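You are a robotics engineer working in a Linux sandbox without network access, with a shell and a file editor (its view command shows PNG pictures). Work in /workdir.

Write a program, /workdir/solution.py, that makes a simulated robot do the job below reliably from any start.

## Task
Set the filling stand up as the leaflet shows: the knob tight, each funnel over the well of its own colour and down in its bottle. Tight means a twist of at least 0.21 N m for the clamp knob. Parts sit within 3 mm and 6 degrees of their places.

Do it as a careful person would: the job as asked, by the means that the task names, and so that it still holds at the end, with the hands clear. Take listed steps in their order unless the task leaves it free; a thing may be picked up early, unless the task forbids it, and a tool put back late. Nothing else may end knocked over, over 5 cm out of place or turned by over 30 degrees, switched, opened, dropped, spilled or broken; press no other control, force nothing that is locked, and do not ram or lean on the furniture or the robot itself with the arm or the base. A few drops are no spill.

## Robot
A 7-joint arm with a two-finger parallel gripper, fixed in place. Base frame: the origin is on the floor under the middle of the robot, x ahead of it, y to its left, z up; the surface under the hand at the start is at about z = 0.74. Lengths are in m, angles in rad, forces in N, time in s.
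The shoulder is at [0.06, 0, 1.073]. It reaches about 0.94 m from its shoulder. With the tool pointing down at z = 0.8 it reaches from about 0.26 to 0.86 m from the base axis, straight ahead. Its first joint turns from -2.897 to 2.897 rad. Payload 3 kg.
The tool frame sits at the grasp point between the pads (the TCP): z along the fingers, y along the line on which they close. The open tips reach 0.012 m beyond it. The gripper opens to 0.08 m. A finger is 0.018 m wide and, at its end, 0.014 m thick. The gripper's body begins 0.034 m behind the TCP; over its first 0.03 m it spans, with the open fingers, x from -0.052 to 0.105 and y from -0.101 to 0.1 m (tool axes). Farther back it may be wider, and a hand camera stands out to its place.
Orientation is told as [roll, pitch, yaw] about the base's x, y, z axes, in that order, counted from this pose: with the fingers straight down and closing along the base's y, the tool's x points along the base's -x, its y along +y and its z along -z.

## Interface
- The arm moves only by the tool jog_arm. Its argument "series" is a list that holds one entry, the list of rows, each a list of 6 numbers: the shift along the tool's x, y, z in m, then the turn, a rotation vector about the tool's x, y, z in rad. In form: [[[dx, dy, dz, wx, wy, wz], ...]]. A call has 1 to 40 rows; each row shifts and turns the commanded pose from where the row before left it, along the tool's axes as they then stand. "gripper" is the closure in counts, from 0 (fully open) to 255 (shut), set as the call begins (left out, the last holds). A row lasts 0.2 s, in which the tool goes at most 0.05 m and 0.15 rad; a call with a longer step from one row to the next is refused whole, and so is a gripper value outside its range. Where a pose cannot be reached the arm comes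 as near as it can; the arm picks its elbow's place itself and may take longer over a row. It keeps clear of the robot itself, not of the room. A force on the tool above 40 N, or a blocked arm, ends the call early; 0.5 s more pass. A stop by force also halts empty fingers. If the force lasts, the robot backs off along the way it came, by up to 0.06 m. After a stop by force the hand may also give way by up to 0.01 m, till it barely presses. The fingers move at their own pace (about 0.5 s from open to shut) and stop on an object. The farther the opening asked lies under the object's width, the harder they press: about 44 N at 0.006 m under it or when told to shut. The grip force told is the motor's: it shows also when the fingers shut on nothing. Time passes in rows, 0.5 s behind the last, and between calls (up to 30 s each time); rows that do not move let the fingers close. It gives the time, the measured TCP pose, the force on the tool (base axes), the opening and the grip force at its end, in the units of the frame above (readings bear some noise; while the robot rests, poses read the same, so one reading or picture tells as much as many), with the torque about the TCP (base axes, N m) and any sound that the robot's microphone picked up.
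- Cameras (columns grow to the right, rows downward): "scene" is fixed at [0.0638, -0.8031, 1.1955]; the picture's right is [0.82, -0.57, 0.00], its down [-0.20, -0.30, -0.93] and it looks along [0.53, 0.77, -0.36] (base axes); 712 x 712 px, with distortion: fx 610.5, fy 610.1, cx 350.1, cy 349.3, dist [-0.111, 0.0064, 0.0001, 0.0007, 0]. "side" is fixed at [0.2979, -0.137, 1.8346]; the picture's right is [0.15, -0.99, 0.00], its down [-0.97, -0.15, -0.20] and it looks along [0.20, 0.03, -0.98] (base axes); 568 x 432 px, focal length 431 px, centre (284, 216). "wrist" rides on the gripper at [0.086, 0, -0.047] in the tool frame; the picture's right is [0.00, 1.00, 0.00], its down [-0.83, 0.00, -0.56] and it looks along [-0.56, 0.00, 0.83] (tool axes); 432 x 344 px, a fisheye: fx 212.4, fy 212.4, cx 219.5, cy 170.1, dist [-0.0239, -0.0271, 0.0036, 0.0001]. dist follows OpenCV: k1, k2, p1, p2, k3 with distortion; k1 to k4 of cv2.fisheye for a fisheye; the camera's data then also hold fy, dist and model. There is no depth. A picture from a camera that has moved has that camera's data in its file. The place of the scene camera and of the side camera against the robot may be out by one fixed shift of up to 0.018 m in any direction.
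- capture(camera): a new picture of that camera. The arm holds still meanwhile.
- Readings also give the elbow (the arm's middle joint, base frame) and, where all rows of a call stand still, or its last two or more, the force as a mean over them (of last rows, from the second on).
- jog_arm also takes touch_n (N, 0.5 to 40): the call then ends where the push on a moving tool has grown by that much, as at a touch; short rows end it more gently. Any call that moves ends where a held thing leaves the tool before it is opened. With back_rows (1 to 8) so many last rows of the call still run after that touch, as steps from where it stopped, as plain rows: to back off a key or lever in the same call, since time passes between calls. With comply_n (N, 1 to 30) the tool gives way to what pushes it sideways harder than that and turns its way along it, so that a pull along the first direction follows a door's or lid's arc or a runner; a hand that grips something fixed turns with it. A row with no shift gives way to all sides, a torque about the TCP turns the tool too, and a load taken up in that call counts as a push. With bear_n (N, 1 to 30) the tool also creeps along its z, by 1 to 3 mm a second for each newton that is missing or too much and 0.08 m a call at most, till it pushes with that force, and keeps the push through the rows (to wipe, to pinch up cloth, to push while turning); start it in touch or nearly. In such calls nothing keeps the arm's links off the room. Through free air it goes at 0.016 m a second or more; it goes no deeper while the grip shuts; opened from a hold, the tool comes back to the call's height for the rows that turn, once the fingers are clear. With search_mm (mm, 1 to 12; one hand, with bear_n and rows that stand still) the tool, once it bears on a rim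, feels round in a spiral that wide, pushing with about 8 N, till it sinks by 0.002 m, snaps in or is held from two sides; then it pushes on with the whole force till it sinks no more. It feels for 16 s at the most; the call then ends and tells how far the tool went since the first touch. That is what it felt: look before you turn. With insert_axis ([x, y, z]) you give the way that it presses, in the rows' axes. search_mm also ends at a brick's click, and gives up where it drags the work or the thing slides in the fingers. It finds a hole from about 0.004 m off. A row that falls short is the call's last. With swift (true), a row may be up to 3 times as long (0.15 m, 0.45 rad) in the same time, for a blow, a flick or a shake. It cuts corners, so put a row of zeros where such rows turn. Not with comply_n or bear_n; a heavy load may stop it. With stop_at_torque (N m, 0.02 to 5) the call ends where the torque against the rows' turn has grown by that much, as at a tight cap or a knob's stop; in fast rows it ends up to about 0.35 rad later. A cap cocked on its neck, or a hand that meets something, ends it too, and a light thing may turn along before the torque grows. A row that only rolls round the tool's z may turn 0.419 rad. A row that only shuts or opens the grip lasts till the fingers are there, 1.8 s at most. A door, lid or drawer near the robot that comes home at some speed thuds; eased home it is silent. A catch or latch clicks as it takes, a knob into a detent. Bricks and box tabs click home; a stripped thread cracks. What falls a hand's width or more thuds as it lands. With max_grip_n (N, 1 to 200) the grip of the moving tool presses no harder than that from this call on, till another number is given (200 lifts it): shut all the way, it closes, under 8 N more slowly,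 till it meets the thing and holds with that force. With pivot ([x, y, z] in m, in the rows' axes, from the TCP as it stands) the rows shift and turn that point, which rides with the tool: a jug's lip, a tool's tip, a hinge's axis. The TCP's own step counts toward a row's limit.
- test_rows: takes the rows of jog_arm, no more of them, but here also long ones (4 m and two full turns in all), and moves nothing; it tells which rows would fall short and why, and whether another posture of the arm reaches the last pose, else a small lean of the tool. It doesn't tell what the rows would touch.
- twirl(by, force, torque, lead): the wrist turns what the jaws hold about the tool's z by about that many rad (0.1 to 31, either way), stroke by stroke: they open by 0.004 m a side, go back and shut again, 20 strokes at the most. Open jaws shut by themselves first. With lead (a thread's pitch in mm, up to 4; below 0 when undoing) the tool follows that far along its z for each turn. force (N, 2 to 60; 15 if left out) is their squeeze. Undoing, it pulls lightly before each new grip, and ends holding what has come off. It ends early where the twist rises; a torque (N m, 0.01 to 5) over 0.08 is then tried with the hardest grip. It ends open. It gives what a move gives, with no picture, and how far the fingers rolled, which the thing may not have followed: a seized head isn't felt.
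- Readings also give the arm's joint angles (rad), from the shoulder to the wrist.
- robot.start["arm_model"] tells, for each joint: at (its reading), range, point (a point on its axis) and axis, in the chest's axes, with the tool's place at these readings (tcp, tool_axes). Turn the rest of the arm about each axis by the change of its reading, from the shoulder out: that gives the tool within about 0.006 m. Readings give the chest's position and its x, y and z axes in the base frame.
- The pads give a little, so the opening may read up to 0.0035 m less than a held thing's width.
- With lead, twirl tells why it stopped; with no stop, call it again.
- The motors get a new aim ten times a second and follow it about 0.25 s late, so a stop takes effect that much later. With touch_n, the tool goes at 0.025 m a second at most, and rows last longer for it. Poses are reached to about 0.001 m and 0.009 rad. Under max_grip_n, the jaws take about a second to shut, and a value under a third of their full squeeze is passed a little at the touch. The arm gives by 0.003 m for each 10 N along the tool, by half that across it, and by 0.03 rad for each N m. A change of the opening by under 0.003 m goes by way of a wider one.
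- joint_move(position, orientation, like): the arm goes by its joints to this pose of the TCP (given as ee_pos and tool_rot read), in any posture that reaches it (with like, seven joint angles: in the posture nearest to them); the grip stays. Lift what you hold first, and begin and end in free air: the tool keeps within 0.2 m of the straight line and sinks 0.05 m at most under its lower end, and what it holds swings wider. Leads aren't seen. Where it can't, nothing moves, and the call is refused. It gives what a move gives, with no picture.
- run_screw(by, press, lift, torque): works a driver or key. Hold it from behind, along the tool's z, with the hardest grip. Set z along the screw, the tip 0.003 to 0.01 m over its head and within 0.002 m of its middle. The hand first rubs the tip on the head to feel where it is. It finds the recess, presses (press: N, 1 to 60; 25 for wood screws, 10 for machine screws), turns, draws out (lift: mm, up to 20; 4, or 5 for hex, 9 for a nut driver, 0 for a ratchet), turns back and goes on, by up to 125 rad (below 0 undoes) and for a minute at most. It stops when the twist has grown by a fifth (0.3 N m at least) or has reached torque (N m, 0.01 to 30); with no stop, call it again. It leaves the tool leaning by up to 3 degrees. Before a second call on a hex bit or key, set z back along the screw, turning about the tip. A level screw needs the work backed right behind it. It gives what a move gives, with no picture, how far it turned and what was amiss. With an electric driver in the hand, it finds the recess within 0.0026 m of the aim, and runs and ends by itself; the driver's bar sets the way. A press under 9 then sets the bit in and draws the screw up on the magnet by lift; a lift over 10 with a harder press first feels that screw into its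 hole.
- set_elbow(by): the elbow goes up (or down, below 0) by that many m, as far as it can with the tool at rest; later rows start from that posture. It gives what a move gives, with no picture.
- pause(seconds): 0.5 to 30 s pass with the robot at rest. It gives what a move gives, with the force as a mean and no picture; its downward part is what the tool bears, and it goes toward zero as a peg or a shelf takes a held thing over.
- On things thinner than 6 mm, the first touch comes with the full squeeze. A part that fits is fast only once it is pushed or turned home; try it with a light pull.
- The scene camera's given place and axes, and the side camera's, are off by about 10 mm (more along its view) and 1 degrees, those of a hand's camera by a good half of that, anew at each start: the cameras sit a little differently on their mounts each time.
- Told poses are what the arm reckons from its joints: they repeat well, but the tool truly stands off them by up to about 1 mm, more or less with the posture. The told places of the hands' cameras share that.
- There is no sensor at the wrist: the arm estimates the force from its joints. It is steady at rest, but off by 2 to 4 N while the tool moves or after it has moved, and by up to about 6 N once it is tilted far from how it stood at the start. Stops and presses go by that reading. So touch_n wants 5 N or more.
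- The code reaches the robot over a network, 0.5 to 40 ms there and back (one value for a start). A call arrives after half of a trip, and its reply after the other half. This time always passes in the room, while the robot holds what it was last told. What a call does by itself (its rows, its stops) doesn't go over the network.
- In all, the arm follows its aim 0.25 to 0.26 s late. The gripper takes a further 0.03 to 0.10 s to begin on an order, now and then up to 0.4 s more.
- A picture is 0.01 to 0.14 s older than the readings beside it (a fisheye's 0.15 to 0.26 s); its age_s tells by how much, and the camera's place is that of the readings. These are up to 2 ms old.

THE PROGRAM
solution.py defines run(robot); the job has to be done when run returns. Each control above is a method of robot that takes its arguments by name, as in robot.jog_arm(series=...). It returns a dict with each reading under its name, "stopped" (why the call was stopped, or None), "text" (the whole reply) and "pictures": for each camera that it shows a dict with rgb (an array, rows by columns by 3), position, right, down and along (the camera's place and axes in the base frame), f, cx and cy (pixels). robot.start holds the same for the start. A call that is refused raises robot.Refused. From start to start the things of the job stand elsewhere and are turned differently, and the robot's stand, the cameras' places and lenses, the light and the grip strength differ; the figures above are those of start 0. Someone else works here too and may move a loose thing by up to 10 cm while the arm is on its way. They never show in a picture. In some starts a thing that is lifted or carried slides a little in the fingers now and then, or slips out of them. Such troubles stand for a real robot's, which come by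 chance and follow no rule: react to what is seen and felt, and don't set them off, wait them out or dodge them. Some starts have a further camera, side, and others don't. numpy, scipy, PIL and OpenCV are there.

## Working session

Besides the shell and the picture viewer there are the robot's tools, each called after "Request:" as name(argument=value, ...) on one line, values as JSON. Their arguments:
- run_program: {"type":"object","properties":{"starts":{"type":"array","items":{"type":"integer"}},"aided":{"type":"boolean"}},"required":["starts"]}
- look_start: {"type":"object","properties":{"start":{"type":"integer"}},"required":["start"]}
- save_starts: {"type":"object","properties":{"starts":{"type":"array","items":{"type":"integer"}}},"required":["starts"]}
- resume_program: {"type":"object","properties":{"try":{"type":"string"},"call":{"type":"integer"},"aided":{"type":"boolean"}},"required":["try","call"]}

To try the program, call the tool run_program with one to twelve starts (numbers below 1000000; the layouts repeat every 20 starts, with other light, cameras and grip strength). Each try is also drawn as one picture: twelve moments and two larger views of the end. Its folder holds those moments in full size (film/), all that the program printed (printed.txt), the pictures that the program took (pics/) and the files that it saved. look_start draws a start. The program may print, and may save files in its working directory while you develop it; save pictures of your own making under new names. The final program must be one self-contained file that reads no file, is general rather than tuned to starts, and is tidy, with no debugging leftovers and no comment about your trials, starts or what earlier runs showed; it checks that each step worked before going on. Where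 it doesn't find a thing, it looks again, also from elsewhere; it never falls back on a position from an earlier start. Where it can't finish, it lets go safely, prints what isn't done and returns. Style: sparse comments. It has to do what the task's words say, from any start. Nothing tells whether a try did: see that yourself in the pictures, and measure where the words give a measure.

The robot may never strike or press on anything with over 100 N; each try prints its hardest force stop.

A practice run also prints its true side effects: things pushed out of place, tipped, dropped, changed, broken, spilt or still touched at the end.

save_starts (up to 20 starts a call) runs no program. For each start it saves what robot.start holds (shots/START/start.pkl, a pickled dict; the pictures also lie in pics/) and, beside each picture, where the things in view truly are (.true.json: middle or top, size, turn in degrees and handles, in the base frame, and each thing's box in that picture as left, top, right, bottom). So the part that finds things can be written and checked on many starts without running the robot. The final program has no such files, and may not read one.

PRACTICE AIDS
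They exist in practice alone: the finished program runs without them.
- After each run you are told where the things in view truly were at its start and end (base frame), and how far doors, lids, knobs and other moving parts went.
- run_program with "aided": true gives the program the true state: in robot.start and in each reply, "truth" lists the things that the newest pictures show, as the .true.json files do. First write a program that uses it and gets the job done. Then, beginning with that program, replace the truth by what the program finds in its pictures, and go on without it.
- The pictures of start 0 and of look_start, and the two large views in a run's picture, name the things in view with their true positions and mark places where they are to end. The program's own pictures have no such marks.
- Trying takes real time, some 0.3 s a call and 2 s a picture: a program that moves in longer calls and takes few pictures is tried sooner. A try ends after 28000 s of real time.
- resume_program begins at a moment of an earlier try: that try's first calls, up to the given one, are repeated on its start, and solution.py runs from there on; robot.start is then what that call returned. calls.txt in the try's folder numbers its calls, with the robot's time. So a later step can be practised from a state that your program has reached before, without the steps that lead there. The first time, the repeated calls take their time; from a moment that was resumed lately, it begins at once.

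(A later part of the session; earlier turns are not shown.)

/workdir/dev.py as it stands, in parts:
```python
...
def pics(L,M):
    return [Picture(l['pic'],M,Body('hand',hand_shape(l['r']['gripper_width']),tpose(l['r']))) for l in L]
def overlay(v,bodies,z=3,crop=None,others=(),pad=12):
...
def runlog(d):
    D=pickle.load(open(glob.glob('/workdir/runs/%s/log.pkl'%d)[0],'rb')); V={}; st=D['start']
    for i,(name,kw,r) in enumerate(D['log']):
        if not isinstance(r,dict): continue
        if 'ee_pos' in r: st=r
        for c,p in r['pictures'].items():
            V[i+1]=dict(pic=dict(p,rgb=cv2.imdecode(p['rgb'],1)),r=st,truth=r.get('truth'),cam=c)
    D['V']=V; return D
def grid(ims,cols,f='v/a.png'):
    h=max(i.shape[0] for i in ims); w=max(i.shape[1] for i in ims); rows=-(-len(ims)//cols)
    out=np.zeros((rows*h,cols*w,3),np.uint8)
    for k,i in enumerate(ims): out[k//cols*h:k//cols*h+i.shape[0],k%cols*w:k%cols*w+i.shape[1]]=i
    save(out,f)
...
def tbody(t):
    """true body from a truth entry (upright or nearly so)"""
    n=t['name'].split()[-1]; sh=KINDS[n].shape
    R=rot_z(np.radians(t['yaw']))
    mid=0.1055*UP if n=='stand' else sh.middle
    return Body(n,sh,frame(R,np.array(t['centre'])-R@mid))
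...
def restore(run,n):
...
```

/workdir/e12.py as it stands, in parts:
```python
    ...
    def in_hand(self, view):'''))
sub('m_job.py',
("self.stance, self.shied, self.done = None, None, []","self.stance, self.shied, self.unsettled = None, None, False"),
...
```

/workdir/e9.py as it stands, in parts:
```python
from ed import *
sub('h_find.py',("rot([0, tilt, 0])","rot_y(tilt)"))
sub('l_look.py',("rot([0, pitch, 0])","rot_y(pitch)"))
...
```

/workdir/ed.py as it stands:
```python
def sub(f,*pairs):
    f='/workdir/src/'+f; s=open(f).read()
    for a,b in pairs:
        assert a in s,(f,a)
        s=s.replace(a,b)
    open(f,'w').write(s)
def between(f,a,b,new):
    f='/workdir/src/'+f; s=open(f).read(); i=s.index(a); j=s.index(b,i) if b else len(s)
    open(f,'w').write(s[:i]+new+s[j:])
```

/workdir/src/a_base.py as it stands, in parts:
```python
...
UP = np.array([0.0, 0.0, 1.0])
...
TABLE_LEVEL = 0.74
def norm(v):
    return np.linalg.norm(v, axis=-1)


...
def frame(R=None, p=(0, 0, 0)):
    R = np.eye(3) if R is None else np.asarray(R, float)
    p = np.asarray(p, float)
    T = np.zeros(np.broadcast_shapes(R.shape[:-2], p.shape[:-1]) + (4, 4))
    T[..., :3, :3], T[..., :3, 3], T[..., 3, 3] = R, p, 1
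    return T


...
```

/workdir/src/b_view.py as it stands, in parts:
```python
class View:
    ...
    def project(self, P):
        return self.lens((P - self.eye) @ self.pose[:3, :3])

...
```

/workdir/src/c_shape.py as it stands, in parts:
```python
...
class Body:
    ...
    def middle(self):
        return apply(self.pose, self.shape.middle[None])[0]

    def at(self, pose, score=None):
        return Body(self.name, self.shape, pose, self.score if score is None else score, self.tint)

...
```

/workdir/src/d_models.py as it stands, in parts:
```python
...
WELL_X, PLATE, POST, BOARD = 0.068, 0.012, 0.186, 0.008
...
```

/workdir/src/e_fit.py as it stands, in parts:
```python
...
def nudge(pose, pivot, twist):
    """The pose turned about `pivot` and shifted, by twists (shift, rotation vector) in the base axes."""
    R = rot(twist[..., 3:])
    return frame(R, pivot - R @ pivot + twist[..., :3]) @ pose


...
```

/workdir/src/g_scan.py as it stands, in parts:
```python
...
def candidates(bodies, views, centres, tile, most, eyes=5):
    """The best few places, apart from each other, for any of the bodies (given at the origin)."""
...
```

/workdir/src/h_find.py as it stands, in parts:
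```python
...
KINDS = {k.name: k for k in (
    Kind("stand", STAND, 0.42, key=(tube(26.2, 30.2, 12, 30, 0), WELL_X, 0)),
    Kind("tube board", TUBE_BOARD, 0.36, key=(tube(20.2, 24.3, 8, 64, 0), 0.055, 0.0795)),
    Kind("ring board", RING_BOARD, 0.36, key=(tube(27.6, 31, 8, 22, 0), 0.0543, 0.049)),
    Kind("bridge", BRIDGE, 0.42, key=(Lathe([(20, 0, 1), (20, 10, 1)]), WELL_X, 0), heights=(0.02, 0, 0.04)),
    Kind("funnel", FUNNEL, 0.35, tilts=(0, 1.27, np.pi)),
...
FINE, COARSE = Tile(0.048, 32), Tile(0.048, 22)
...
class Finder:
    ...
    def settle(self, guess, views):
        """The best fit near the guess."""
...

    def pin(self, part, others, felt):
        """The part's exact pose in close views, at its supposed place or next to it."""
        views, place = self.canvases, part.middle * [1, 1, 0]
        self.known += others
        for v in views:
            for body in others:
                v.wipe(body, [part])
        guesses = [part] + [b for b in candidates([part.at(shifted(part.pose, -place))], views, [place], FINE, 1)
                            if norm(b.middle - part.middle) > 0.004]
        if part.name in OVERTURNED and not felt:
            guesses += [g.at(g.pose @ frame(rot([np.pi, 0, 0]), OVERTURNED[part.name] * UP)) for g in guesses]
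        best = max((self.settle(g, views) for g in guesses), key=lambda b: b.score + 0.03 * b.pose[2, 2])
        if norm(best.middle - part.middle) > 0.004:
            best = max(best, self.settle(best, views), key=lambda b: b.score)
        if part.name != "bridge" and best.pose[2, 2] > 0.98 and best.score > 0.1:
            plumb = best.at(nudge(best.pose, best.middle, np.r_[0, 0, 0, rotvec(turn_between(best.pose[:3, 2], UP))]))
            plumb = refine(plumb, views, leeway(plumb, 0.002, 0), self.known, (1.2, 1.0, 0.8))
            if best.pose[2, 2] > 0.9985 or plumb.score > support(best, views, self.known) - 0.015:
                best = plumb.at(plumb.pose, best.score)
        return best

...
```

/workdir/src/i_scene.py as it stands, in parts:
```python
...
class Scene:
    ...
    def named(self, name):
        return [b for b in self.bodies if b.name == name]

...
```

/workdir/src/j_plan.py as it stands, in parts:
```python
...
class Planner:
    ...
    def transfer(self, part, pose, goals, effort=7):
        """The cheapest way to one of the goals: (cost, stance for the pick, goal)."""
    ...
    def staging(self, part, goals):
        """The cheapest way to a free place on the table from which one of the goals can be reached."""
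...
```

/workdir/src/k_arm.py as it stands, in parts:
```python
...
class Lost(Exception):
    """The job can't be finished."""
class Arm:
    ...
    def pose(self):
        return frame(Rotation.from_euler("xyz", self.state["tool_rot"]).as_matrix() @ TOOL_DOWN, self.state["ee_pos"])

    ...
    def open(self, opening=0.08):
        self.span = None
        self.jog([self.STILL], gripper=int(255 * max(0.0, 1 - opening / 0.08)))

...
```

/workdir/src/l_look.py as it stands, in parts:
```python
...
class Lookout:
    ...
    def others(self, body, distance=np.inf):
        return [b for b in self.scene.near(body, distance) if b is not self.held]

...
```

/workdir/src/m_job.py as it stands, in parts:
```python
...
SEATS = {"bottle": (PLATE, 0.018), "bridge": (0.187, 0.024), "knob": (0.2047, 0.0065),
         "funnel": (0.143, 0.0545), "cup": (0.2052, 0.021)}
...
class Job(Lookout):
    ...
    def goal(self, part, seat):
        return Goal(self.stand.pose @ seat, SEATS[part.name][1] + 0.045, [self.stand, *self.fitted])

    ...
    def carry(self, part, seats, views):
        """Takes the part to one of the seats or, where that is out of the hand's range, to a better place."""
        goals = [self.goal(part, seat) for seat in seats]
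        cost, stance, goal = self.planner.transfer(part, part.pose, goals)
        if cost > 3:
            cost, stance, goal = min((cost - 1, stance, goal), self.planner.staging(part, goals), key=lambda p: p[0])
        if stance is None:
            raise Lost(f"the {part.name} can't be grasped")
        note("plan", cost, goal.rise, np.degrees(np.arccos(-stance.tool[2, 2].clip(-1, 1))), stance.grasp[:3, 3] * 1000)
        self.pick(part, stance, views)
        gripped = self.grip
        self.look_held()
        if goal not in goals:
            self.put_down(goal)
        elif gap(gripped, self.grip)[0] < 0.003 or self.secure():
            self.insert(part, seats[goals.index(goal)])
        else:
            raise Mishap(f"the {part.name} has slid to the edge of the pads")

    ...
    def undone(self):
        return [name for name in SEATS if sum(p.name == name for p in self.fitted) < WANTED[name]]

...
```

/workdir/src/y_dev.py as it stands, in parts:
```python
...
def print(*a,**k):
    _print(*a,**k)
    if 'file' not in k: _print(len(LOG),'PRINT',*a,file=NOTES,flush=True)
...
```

View /workdir/v/a.png

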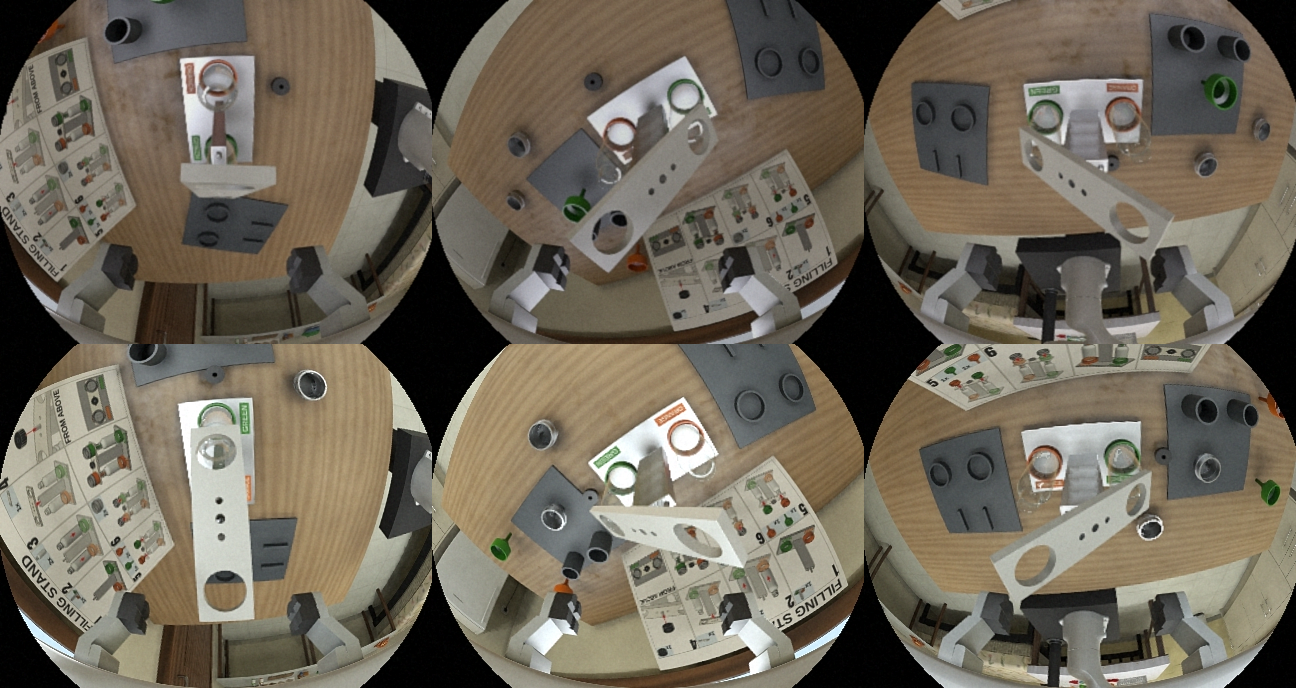

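```bash
cd /workdir && export OMP_NUM_THREADS=1 OPENBLAS_NUM_THREADS=1; (python3 replay.py 040_start321 736 | tail -1) & python3 - <<'E'
from ed import sub
sub('h_find.py',("""    def pin(self, part, others, felt):
""","""    def perches(self, part):
        \"\"\"Guesses for a part that has stuck, perhaps aslant, above its seat.\"\"\"
        place, axes = part.middle * [1, 1, 0], part.pose[:3, :2]
        turns = [np.zeros(3)] + [a * axes @ [np.cos(b), np.sin(b)] for a in (0.2, 0.4, 0.6, 0.8)
                                 for b in np.radians(np.arange(0, 360, 30))]
        for height in np.arange(0.005, 0.06, 0.007):
            bodies = [part.at(nudge(part.pose, part.middle, np.r_[height * UP - place, w])) for w in turns]
            yield from candidates(bodies, self.canvases, [place], FINE, 1)

    def pin(self, part, others, felt):
"""),
("""        if norm(best.middle - part.middle) > 0.004:
            best = max(best, self.settle(best, views), key=lambda b: b.score)
""","""        if best.score < KINDS[part.name].sure + 0.1 and part.middle[2] > TABLE_LEVEL + 0.15:
            best = max([best] + [self.settle(g, views) for g in self.perches(part)], key=lambda b: b.score)
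        if norm(best.middle - part.middle) > 0.004:
            best = max(best, self.settle(best, views), key=lambda b: b.score)
"""))
sub('m_job.py',("""        goals = [self.goal(part, seat) for seat in seats]
        cost""","""        if part.shape.clear and "bridge" not in self.undone():
            raise Lost("a bottle has been knocked out from under the bridge")
        goals = [self.goal(part, seat) for seat in seats]
        cost"""))
E
cat > t91.py <<'E'
from dev import *
ims=[]
for run,n,name in (('040_start332',245,'bridge'),('040_start335',233,'bridge'),('040_start321',736,'funnel')):
    job=restore(run,n); D=runlog(run); V=D['V']; ks=[k for k in sorted(V) if k<=n+1][-3:]
    part=max([b for b in job.scene.named(name) if b not in job.fitted],key=lambda b:b.middle[2]); views=pics([V[k] for k in ks],job.arm.mount)
    t=time.time(); b=Finder(views,table=job.scene.table).pin(part,job.others(part,0.12),False)
    print(run,'%.1fs'%(time.time()-t),round(b.score,2),b.middle,np.degrees(np.arccos(b.pose[2,2])),[(t['centre'],t['tilt']) for t in V[ks[-1]]['truth'] if name in t['name']])
    ims+=[overlay(v,[b],z=3,crop=300) for v in views]
    part.pose=b.pose; seat=frame(None,(0 if name=='bridge' else WELL_X*np.sign(part.tint),0,SEATS[name][0])); goals=[job.goal(part,seat)]
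    c,s,g=job.planner.transfer(part,part.pose,goals); print('  transfer',c,s and (s.grasp[:3,3]*1000,np.degrees(np.arccos(-s.tool[2,2])),s.way))
    if c>3: c,s,g=job.planner.staging(part,goals); print('  staging',c,s and (s.grasp[:3,3]*1000,np.degrees(np.arccos(-s.tool[2,2])),s.way))
grid(ims,3)
E
wait; python3 t91.py
```

```text
halt Halt()
040_start332 5.2s 0.55 [ 0.5923 -0.0563  0.9513] 46.26661527900776 [([0.592, -0.056, 0.951], 46)]
  transfer 0.3888338087214278 (array([ 0., -0.,  5.]), np.float64(31.27043172584268), array([[0.    , 0.008 , 0.02  ],
       [0.0032, 0.0293, 0.097 ]]))
040_start335 5.4s 0.64 [ 0.6556 -0.1067  0.9519] 42.64116687741404 [([0.656, -0.107, 0.952], 43)]
  transfer 0.352415443392869 (array([0., 0., 5.]), np.float64(12.642791161773378), array([[-0.    , -0.008 ,  0.02  ],
       [-0.0005, -0.0168,  0.0995]]))
040_start321 2.5s 0.74 [ 0.6991 -0.0091  0.9472] 5.608322449294376 [([0.705, -0.073, 0.932], 180), ([0.699, -0.01, 0.947], 6), ([0.466, -0.313, 0.78], 0)]
  transfer 0.03319761404559423 (array([-0.,  0., 67.]), np.float64(5.608322449294246), array([[ 0.004 ,  0.    ,  0.02  ],
       [ 0.0001, -0.0007,  0.0999]]))
```

View /workdir/v/a.png

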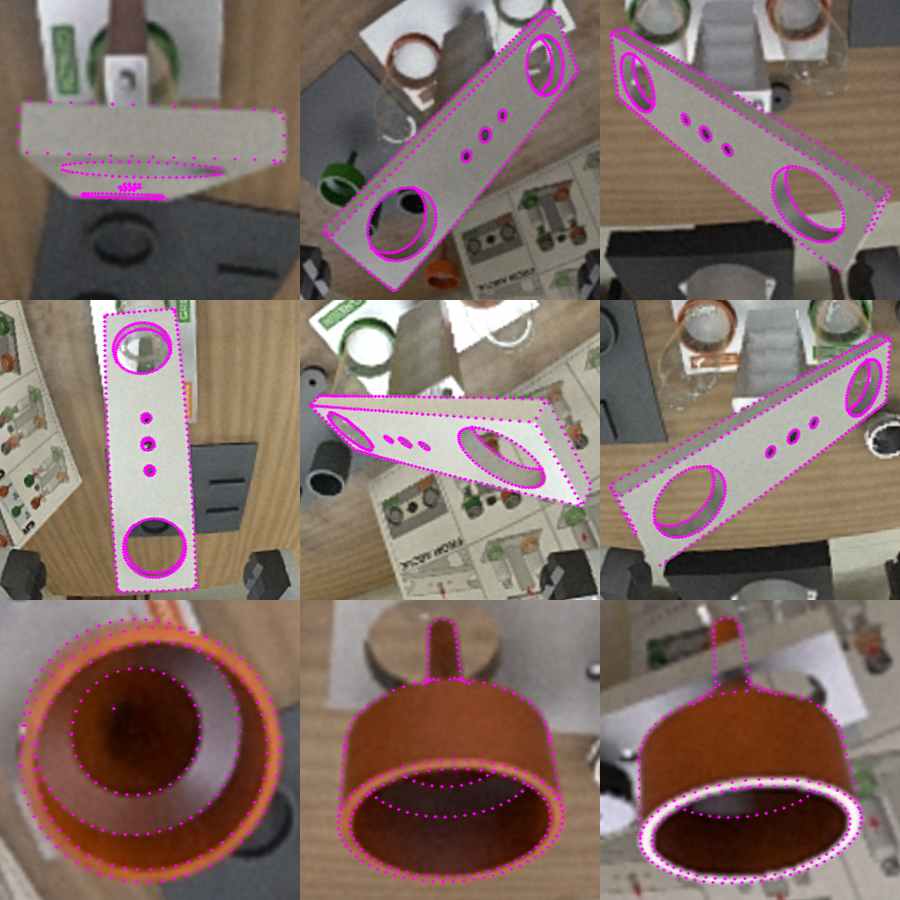

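```bash
cd /workdir && export OMP_NUM_THREADS=1 OPENBLAS_NUM_THREADS=1; python3 - <<'E'
from ed import sub
sub('h_find.py',("if best.score < KINDS[part.name].sure + 0.1 and part.middle[2]","if best.score < KINDS[part.name].sure * (0.4 if felt else 1) and part.middle[2]"))
E
cat > t92.py <<'E'
from dev import *
import re
for run in sys.argv[1:]:
    D=runlog(run); V=D['V']; done=set()
    for l in open('runs/%s/notes.txt'%run):
        m=re.match(r'(\d+) sits (bridge|knob|funnel) ',l)
        if not m or (m[2] in done and m[2]!='funnel'): continue
        done.add(m[2]); n=int(m[1]); ks=[k for k in sorted(V) if k<=n][-3:]; T={}
        for k in ks:
            for t in V[k]['truth']: T[t['name'],tuple(np.round(t['centre'],2))]=t
        B=[tbody(t) for t in T.values() if t['name'].split()[-1] in('stand','bridge','knob','funnel','bottle') and t['centre'][2]>0.826]
        views=pics([V[k] for k in ks],D['mount']); st=[b for b in B if b.name=='stand'][0]
        nxt=dict(bridge='knob',knob='funnel',funnel='cup')[m[2]]
        seats=[st.pose@frame(None,(x,0,SEATS[nxt][0])) for x in ((0,) if nxt=='knob' else (-WELL_X,WELL_X))]
        seat=min(seats,key=lambda s:sum(norm(v.project(s[:3,3])-v.c) for v in views))
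        F=Finder(views); part=Body(nxt,KINDS[nxt].shape,seat,1.0); b=F.pin(part,B,False)
        print(run,n,'ghost',nxt,round(b.score,2),np.round((b.middle-part.middle)*1000),flush=True)
E
python3 t92.py 040_start327 040_start345 035_start304 & python3 t92.py 040_start337 035_start319 035_start309; wait
```

```text
040_start337 315 ghost knob 0.28 [-2. 38. 46.]
040_start327 255 ghost knob 0.26 [55. 11.  1.]
040_start337 366 ghost funnel 0.0 [  2.   2. -16.]
040_start327 313 ghost funnel 0.0 [ 7. -7.  1.]
040_start337 464 ghost cup 0.72 [  0.   1. -13.]
040_start327 443 ghost cup 0.68 [ -3.   2. -14.]
040_start337 519 ghost cup 0.66 [  0.   0. -13.]
040_start327 616 ghost cup 0.51 [  3.  -3. -15.]
040_start327 640 ghost cup 0.66 [  1.  -1. -14.]
035_start319 446 ghost knob 0.23 [-5. 44. 33.]
040_start345 305 ghost knob 0.25 [44. 25. 29.]
035_start319 497 ghost funnel 0.0 [ -1.  -1. -19.]
035_start319 641 ghost cup 0.66 [ -2.  -1. -15.]
040_start345 355 ghost funnel 0.0 [  2.   1. -14.]
035_start319 702 ghost cup 0.48 [  2.  -0. -15.]
040_start345 451 ghost cup 0.71 [  0.  -1. -13.]
040_start345 591 ghost cup 0.6 [ -2.   0. -15.]
035_start309 323 ghost knob 0.24 [-28.  -3.  47.]
035_start304 391 ghost knob 0.24 [31. 35. 38.]
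035_start309 462 ghost funnel 0.0 [-0.  1.  2.]
035_start309 608 ghost cup 0.57 [ -4.  -2. -15.]
035_start304 456 ghost funnel 0.0 [ 8. -6.  0.]
035_start309 634 ghost cup 0.66 [ -1.   0. -13.]
035_start304 673 ghost cup 0.6 [  0.  -0. -14.]
035_start304 733 ghost cup 0.7 [  1.  -0. -13.]
035_start309 694 ghost cup 0.35 [  1.   2. -15.]
035_start309 718 ghost cup 0.72 [  2.   0. -14.]
```

```bash
cd /workdir && cat t92.py && sed -n 1,400p src/h_find.py
```

```text
from dev import *
import re
for run in sys.argv[1:]:
    D=runlog(run); V=D['V']; done=set()
    for l in open('runs/%s/notes.txt'%run):
        m=re.match(r'(\d+) sits (bridge|knob|funnel) ',l)
        if not m or (m[2] in done and m[2]!='funnel'): continue
        done.add(m[2]); n=int(m[1]); ks=[k for k in sorted(V) if k<=n][-3:]; T={}
        for k in ks:
            for t in V[k]['truth']: T[t['name'],tuple(np.round(t['centre'],2))]=t
        B=[tbody(t) for t in T.values() if t['name'].split()[-1] in('stand','bridge','knob','funnel','bottle') and t['centre'][2]>0.826]
        views=pics([V[k] for k in ks],D['mount']); st=[b for b in B if b.name=='stand'][0]
        nxt=dict(bridge='knob',knob='funnel',funnel='cup')[m[2]]
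        seats=[st.pose@frame(None,(x,0,SEATS[nxt][0])) for x in ((0,) if nxt=='knob' else (-WELL_X,WELL_X))]
        seat=min(seats,key=lambda s:sum(norm(v.project(s[:3,3])-v.c) for v in views))
        F=Finder(views); part=Body(nxt,KINDS[nxt].shape,seat,1.0); b=F.pin(part,B,False)
        print(run,n,'ghost',nxt,round(b.score,2),np.round((b.middle-part.middle)*1000),flush=True)


def resting(shape, tilt, yaw=0.0):
    """A turned part's pose on level ground at the origin, with its axis tilted by so much."""
    R = rot_z(yaw) @ rot_y(tilt)
    return frame(R, -(R @ shape.middle) * [1, 1, 0] - UP * (shape.skin(0.002) @ R[2]).min())


class Kind:
    """How a thing is looked for: a larger one by a round key at some heights, a turned part at some tilts."""

    def __init__(self, name, shape, least, key=None, heights=(0,), tilts=None):
        self.name, self.shape, self.least, self.key, self.rests = name, shape, least, key, tilts or heights
        self.sure = 0.2 if shape.clear else 0.4


SIDE = np.pi / 2
KINDS = {k.name: k for k in (
    Kind("stand", STAND, 0.42, key=(tube(26.2, 30.2, 12, 30, 0), WELL_X, 0)),
    Kind("tube board", TUBE_BOARD, 0.36, key=(tube(20.2, 24.3, 8, 64, 0), 0.055, 0.0795)),
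    Kind("ring board", RING_BOARD, 0.36, key=(tube(27.6, 31, 8, 22, 0), 0.0543, 0.049)),
    Kind("bridge", BRIDGE, 0.42, key=(Lathe([(20, 0, 1), (20, 10, 1)]), WELL_X, 0), heights=(0.02, 0, 0.04)),
    Kind("funnel", FUNNEL, 0.35, tilts=(0, 1.27, np.pi)),
    Kind("cup", CUP, 0.42, tilts=(0, np.pi, 1.3)),
    Kind("knob", KNOB, 0.4, tilts=(0, np.pi, SIDE, 0.6)),
    Kind("bottle", BOTTLE, 0.28, tilts=(0, SIDE)))}
# Parts that look much the same upside down, and the height at which their foot then is.
OVERTURNED = {"knob": 0.024, "cup": 0.036}
FINE, COARSE = Tile(0.048, 32), Tile(0.048, 22)


def find_leaflet(cloud):
    """The leaning sheet, as the plane that holds most of the raised points."""
    P = cloud[np.abs(cloud[:, 2] - TABLE_LEVEL - 0.16) < 0.12] - UP * TABLE_LEVEL
    best = (40, None)
    for yaw in np.radians(np.arange(0, 360, 0.5)) if len(P) else ():
        Q = P @ rot_z(yaw)
        foot = Q[:, 1] - Q[:, 2] * np.tan(LEAN)
        y = (np.argmax(np.histogram(foot, 400, (0, 2))[0]) + 0.5) * 0.005
        on = np.abs(foot - y) < 0.005
        if on.sum() > best[0]:
            place = np.percentile(Q[on, 0], [1, 99]).mean(), foot[on].mean(), TABLE_LEVEL
            best = (on.sum(), frame(rot_z(yaw)) @ frame(None, place))
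    return None if best[1] is None else Body("leaflet", LEAFLET, best[1])


def find_table(views, leaflet):
    """The table top as a slab; its four edges are sought around the leaflet, which stands at the back."""
    spans = ((1, np.arange(-0.95, -0.4, 0.003), (-0.4, 0.4)), (1, np.arange(0.1, 0.4, 0.003), (-0.5, 0.5)),
             (0, np.arange(-1.2, -0.3, 0.003), (-0.45, 0.1)), (0, np.arange(0.3, 1.2, 0.003), (-0.45, 0.1)))

    def edge(pose, k, offsets, span):
        P = np.zeros((len(offsets), 40, 3))
        P[..., k], P[..., 1 - k] = offsets[:, None], np.linspace(*span, 40)
        P, total, count = apply(pose, P), 0.0, 20.0
        for v in views:
            uv, n = v.across(P, pose[:3, 1 - k])
            f = sample(v.canvas(False), uv) * (norm(P - v.eye) < 0.8)[..., None]
            total, count = total + (f[..., :2] * probe(n)).sum((1, 2)), count + f[..., 2].sum(1)
        score = total / count
        return score.max(), offsets[np.argmax(score)] if score.max() > 0.12 else offsets[np.argmin(np.abs(offsets))]

    turns = leaflet.pose[:3, :3] @ rot_z(np.radians(np.arange(-9, 9.1, 0.75)))
    pose = max(frame(turns, (*leaflet.pose[:2, 3], TABLE_LEVEL)), key=lambda T: edge(T, *spans[0])[0])
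    front, back, left, right = (edge(pose, *s)[1] for s in spans)
    return Body("table", Shape(Block((right - left, back - front, 0.04), (0, 0, -0.02), step=0.008)),
                pose @ frame(None, ((left + right) / 2, (front + back) / 2, 0)))


def spread_over(table, step, inset):
    x, y = (np.linspace(-h, h, int(np.ceil(2 * h / step)) + 1) for h in table.shape.hi[:2] - inset)
    return apply(table.pose, np.stack(np.meshgrid(x, y, [0.0]), -1).reshape(-1, 3))


def swing(kind, spot, views, level):
    """The larger thing, turned about the place where its key was seen till its outline fits best."""
    _, x, y = kind.key
    P, D = kind.shape.edges(100 * UP)
    flat = np.flatnonzero(np.abs(D[:, 2]) < 0.5)
    P, D = (a[flat[::len(flat) // 200 + 1]] for a in (P, D))
    turns = frame(rot_z(np.radians(np.arange(0, 360, 2))), (*spot[:2], level))
    poses = np.concatenate([turns @ frame(None, (s * x, -y, 0)) for s in (-1, 1)])
    score = sum(v.response(apply(poses, P), D @ np.swapaxes(poses[:, :3, :3], 1, 2), sigma=1.0).mean(1) for v in views)
    return Body(kind.name, kind.shape, poses[np.argmax(score)], score.max() / len(views))


def tint(views, P, others=()):
    """Above 0 where the points look green, below 0 where they look orange."""
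    colours = np.concatenate([sample(v.rgb, v.project(P[v.sees(P, others)])) for v in views]).astype(float)
    return np.mean((colours[:, 1] - colours[:, 0]) / (colours[:, :2].sum(1) + 20)) if len(colours) else 0.0


def wells_tint(stand, views):
    return [tint(views, apply(stand.pose, circle(0.0282, 0.029, 0.006, x)[0])) for x in (-WELL_X, WELL_X)]


def funnel_tint(funnel, views, others=()):
    bowl = np.concatenate([circle(0.028, z, 0.01)[0] for z in (0.058, 0.068, 0.078)])
    return tint(views, apply(funnel.pose, bowl), others)


def leeway(body, shift, turn):
    """The ways in which a thing at rest may be off its supposed pose."""
    if KINDS[body.name].key:
        return freedom((shift, shift, 0.001), (0, 0, turn))
    return np.vstack([freedom((shift, shift, 0.004)), freedom((0, 0, 0), (turn, turn, 0), body.pose[:3, :3])])


def lengthwise(body, views, others):
    """The likeliest places of a lying bottle along its own axis, for either way round."""
    shifts = np.outer(np.arange(-0.12, 0.12, 0.0015), body.pose[:3, 2])
    for turned in (body, body.at(body.pose @ frame(rot([np.pi, 0, 0]), 2 * body.shape.middle))):
        outlines = [(v, *v.outline(turned, others)) for v in views]
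        score = sum(v.response(P + shifts[:, None], D, True, 1.0).sum(1) / norm(body.middle - v.eye)
                    for v, P, D in outlines)
        yield body.at(shifted(turned.pose, shifts[np.argmax(score)]))


class Finder:
    def __init__(self, views, known=(), table=None):
        self.canvases, self.known = [v.fresh() for v in views], []
        for v in self.canvases if table else ():
            v.wipe(table)
        for body in known:
            self.explain(body)

    def explain(self, body):
        self.known.append(body)
        solid = Body("", Shape(*body.shape.parts[1:]), body.pose) if "board" in body.name else body
        for v in self.canvases:
            v.wipe(body)
            v.cover(solid)

    def views(self, point, most=5):
        return facing(self.canvases, point, most)

    def clashes(self, body):
        skin = apply(body.pose, body.shape.skin(0.012))
        if skin[:, 2].min() < TABLE_LEVEL - 0.006:
            return True
        return any(b.sdf(skin).min() < -0.006 or body.sdf(b.middle[None])[0] < 0
                   for b in self.known if body.shape.clear or not b.shape.clear)

    def vivid(self, centres):
        """The places near which something strongly green or orange is still unexplained."""
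        votes = np.zeros(len(centres))
        for v in self.canvases:
            red = v.log[..., 0] - v.log[..., 1]
            y, x = np.nonzero(cv2.erode(((red < -0.12) | (red > 0.38)) * v.free, np.ones((2, 2))))
            P = v.on_level(np.c_[x, y][::len(x) // 2000 + 1], TABLE_LEVEL + 0.04)
            votes += (np.abs(P[:, None, :2] - centres[:, :2]).max(2) < 0.08).sum(0) > 5
        return centres[votes >= min(2, len(self.canvases))]

    def spotted(self, P, bright):
        """For each row of points, the share of the views that show a spot near one of them."""
        total, count = 0.0, 8.0
        for v in self.canvases:
            far, uv = norm(P - v.eye), v.project(P)
            weight = (sample(blur(v.free.astype(np.float32), 3), uv) * (far < 0.6) / far ** 2).mean(1)
            miss = np.where(sample(v.lit, uv) > 0, sample(v.spots(bright), uv) * far / v.f[0], 1).min(1)
            total, count = total + weight * np.exp(-(miss / (0.025 if bright else 0.005)) ** 4), count + weight
        return total / count

    def peaks(self, centres, height, bright):
        """The few places near the centres over which the views agree on a spot."""
        P = (centres[:, None] + Tile(0.048, 12 if bright else 20).shifts).reshape(-1, 3)
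        score, found = self.spotted(P[:, None] + UP * height, bright), []
        for k in np.argsort(-score)[:600]:
            if score[k] > 0.12 and len(found) < 4 and all(norm(P[k] - p) > 0.06 for p in found):
                found.append(P[k])
        return np.reshape(found, (-1, 3))

    def key_guesses(self, kind, height, centres):
        key = Body("", Shape(kind.key[0]), frame(None, UP * height))
        spots = [(s.middle, self.views(s.middle, 4)) for s in candidates([key], self.canvases, centres, FINE, 8)]
        swung = [swing(kind, p, views, TABLE_LEVEL + height) for p, views in spots if views]
        return sorted(swung, key=lambda b: -b.score)[:3]

    def guesses(self, kind, tilt, centres):
        if kind.name == "knob" and not tilt:
            return [Body("knob", KNOB, frame(None, p + 0.004 * UP)) for p in self.peaks(centres, 0.022, False)]
        if kind.name == "bottle":
            centres = self.peaks(centres, 0.045 if tilt else 0.118, True)
            centres = (centres[:, None] + Tile(0.09, 2 if tilt else 1).shifts).reshape(-1, 3)
        body = Body(kind.name, kind.shape, shifted(resting(kind.shape, tilt), UP * 0.003))
        if tilt in (0, np.pi):
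            return candidates([body], self.canvases, centres, FINE, 5)
        yaws = np.radians(np.arange(0, 180, 5) if kind.name == "bottle" else np.arange(0, 360, 15))
        return candidates([body.at(frame(rot_z(a)) @ body.pose) for a in yaws], self.canvases, centres, COARSE, 5, 4)

    def settle(self, guess, views):
        """The best fit near the guess."""
        upright = abs(guess.pose[2, 2]) > 0.995
        turn = 0.02 if KINDS[guess.name].key else 0.15 if guess.name in ("cup", "knob") or not upright else 0.01
        body = fit(guess, views, leeway(guess, 0.003, turn), self.known, tries=200, rounds=4)
        if body.name == "bottle" and not upright and body.score > 0.1:
            others = [fit(b, views, leeway(b, 0.002, 0.03), self.known, tries=120, rounds=3)
                      for b in lengthwise(body, views, self.known)]
            body = max(others + [body], key=lambda b: b.score)
        if body.name == "bridge":
            ways = freedom((0.004, 0.004, 0.007), (0.2, 0.08, 0.04), body.pose[:3, :3])
            askew = fit(body, views, ways, self.known, tries=300)
            body = askew if askew.score > body.score + 0.04 else body
        if body.name == "stand":
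            orange, green = wells_tint(body, views)
            body = body.at(body.pose @ frame(rot_z(np.pi * (orange > green))), body.score * (abs(orange - green) > 0.1))
        if body.name == "funnel":
            body.tint = funnel_tint(body, views, self.known)
            body.score *= not -0.15 < body.tint < 0.04
        in_sight = shown(body, views, self.known) / (shown(body, views) + 0.01)
        body.score *= 0 if self.clashes(body) else min(1, 2 * in_sight)
        return body

    def judge(self, guess):
        """Fits the guess; a bottle's highlight and a knob's hole count towards its score."""
        views = self.views(guess.middle)
        body = self.settle(guess, views) if views else guess.at(guess.pose, 0.0)
        upright = abs(body.pose[2, 2]) > 0.9
        if body.score > 0.05 and body.name == "bottle":
            line = apply(body.pose, np.outer([0.118] if upright else np.arange(0.01, 0.13, 0.015), UP))
            body.score += 0.3 * self.spotted(line[None] + UP * 0.02 * (not upright), True)[0]
        if body.score > 0.05 and body.name == "knob" and upright:
            body.score += 0.3 * self.spotted(body.middle[None, None] + 0.009 * UP, False)[0]
        return body

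    def askew(self, centres, leaflet):
        """The likeliest poses of a bottle that leans on something, perhaps in front of the leaflet's print."""
        guesses, sheet = [], apply(leaflet.pose, LEAFLET.skin(0.012))
        for tilt in np.arange(0.2, 2.0, 0.15):
            rest = resting(BOTTLE, tilt)
            shine = apply(rest, UP[None] * (0.118 if tilt < 1.3 else 0.07))[0]
            turns = frame(rot_z(np.linspace(0, 2 * np.pi, int(45 * np.sin(tilt)), endpoint=False)))
            bodies = [Body("bottle", BOTTLE, T @ shifted(rest, shine * [-1, -1, 0] + h * UP))
                      for T in turns for h in (0.002, 0.012, 0.022)]
            guesses += candidates(bodies, self.canvases, self.peaks(centres, shine[2] + 0.02, True)[:2], COARSE, 3, 4)
        guesses = sorted((b for b in guesses if b.sdf(sheet).min() > -0.012), key=lambda b: -b.score)
        fits = [b for b in map(self.judge, guesses[:10]) if b.sdf(sheet).min() > -0.006]
        return sorted((b for b in fits if b.score > KINDS["bottle"].least), key=lambda b: -b.score)[:2]

    def perches(self, part):
        """Guesses for a part that has stuck, perhaps aslant, above its seat."""
        place, axes = part.middle * [1, 1, 0], part.pose[:3, :2]
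        turns = [np.zeros(3)] + [a * axes @ [np.cos(b), np.sin(b)] for a in (0.2, 0.4, 0.6, 0.8)
                                 for b in np.radians(np.arange(0, 360, 30))]
        for height in np.arange(0.005, 0.06, 0.007):
            bodies = [part.at(nudge(part.pose, part.middle, np.r_[height * UP - place, w])) for w in turns]
            yield from candidates(bodies, self.canvases, [place], FINE, 1)

    def pin(self, part, others, felt):
        """The part's exact pose in close views, at its supposed place or next to it."""
        views, place = self.canvases, part.middle * [1, 1, 0]
        self.known += others
        for v in views:
            for body in others:
                v.wipe(body, [part])
        guesses = [part] + [b for b in candidates([part.at(shifted(part.pose, -place))], views, [place], FINE, 1)
                            if norm(b.middle - part.middle) > 0.004]
        if part.name in OVERTURNED and not felt:
            guesses += [g.at(g.pose @ frame(rot([np.pi, 0, 0]), OVERTURNED[part.name] * UP)) for g in guesses]
        best = max((self.settle(g, views) for g in guesses), key=lambda b: b.score + 0.03 * b.pose[2, 2])
        if best.score < KINDS[part.name].sure * (0.4 if felt else 1) and part.middle[2] > TABLE_LEVEL + 0.15:
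            best = max([best] + [self.settle(g, views) for g in self.perches(part)], key=lambda b: b.score)
        if norm(best.middle - part.middle) > 0.004:
            best = max(best, self.settle(best, views), key=lambda b: b.score)
        if part.name != "bridge" and best.pose[2, 2] > 0.98 and best.score > 0.1:
            plumb = best.at(nudge(best.pose, best.middle, np.r_[0, 0, 0, rotvec(turn_between(best.pose[:3, 2], UP))]))
            plumb = refine(plumb, views, leeway(plumb, 0.002, 0), self.known, (1.2, 1.0, 0.8))
            if best.pose[2, 2] > 0.9985 or plumb.score > support(best, views, self.known) - 0.015:
                best = plumb.at(plumb.pose, best.score)
        return best

    def find(self, name, centres, count=1):
        kind, pool, found = KINDS[name], [], []
        centres = np.c_[centres[:, :2], np.full(len(centres), TABLE_LEVEL)]
        if name == "funnel":
            centres = self.vivid(centres)
        for rest in kind.rests:
            pool += [self.judge(g) for g in (self.key_guesses if kind.key else self.guesses)(kind, rest, centres)]
            pool.sort(key=lambda b: -b.score)
            note("pool", *pool[:4]) if len(centres) < 60 else None
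            sure = kind.least if rest == kind.rests[-1] else kind.least + 0.1
            for body in pool:
                if body.score > sure and len(found) < count and not self.clashes(body) and \
                        all(norm(body.middle - f.middle) > 0.04 for f in found):
                    found.append(body)
                    self.explain(body)
            if len(found) == count:
                break
        return found
```

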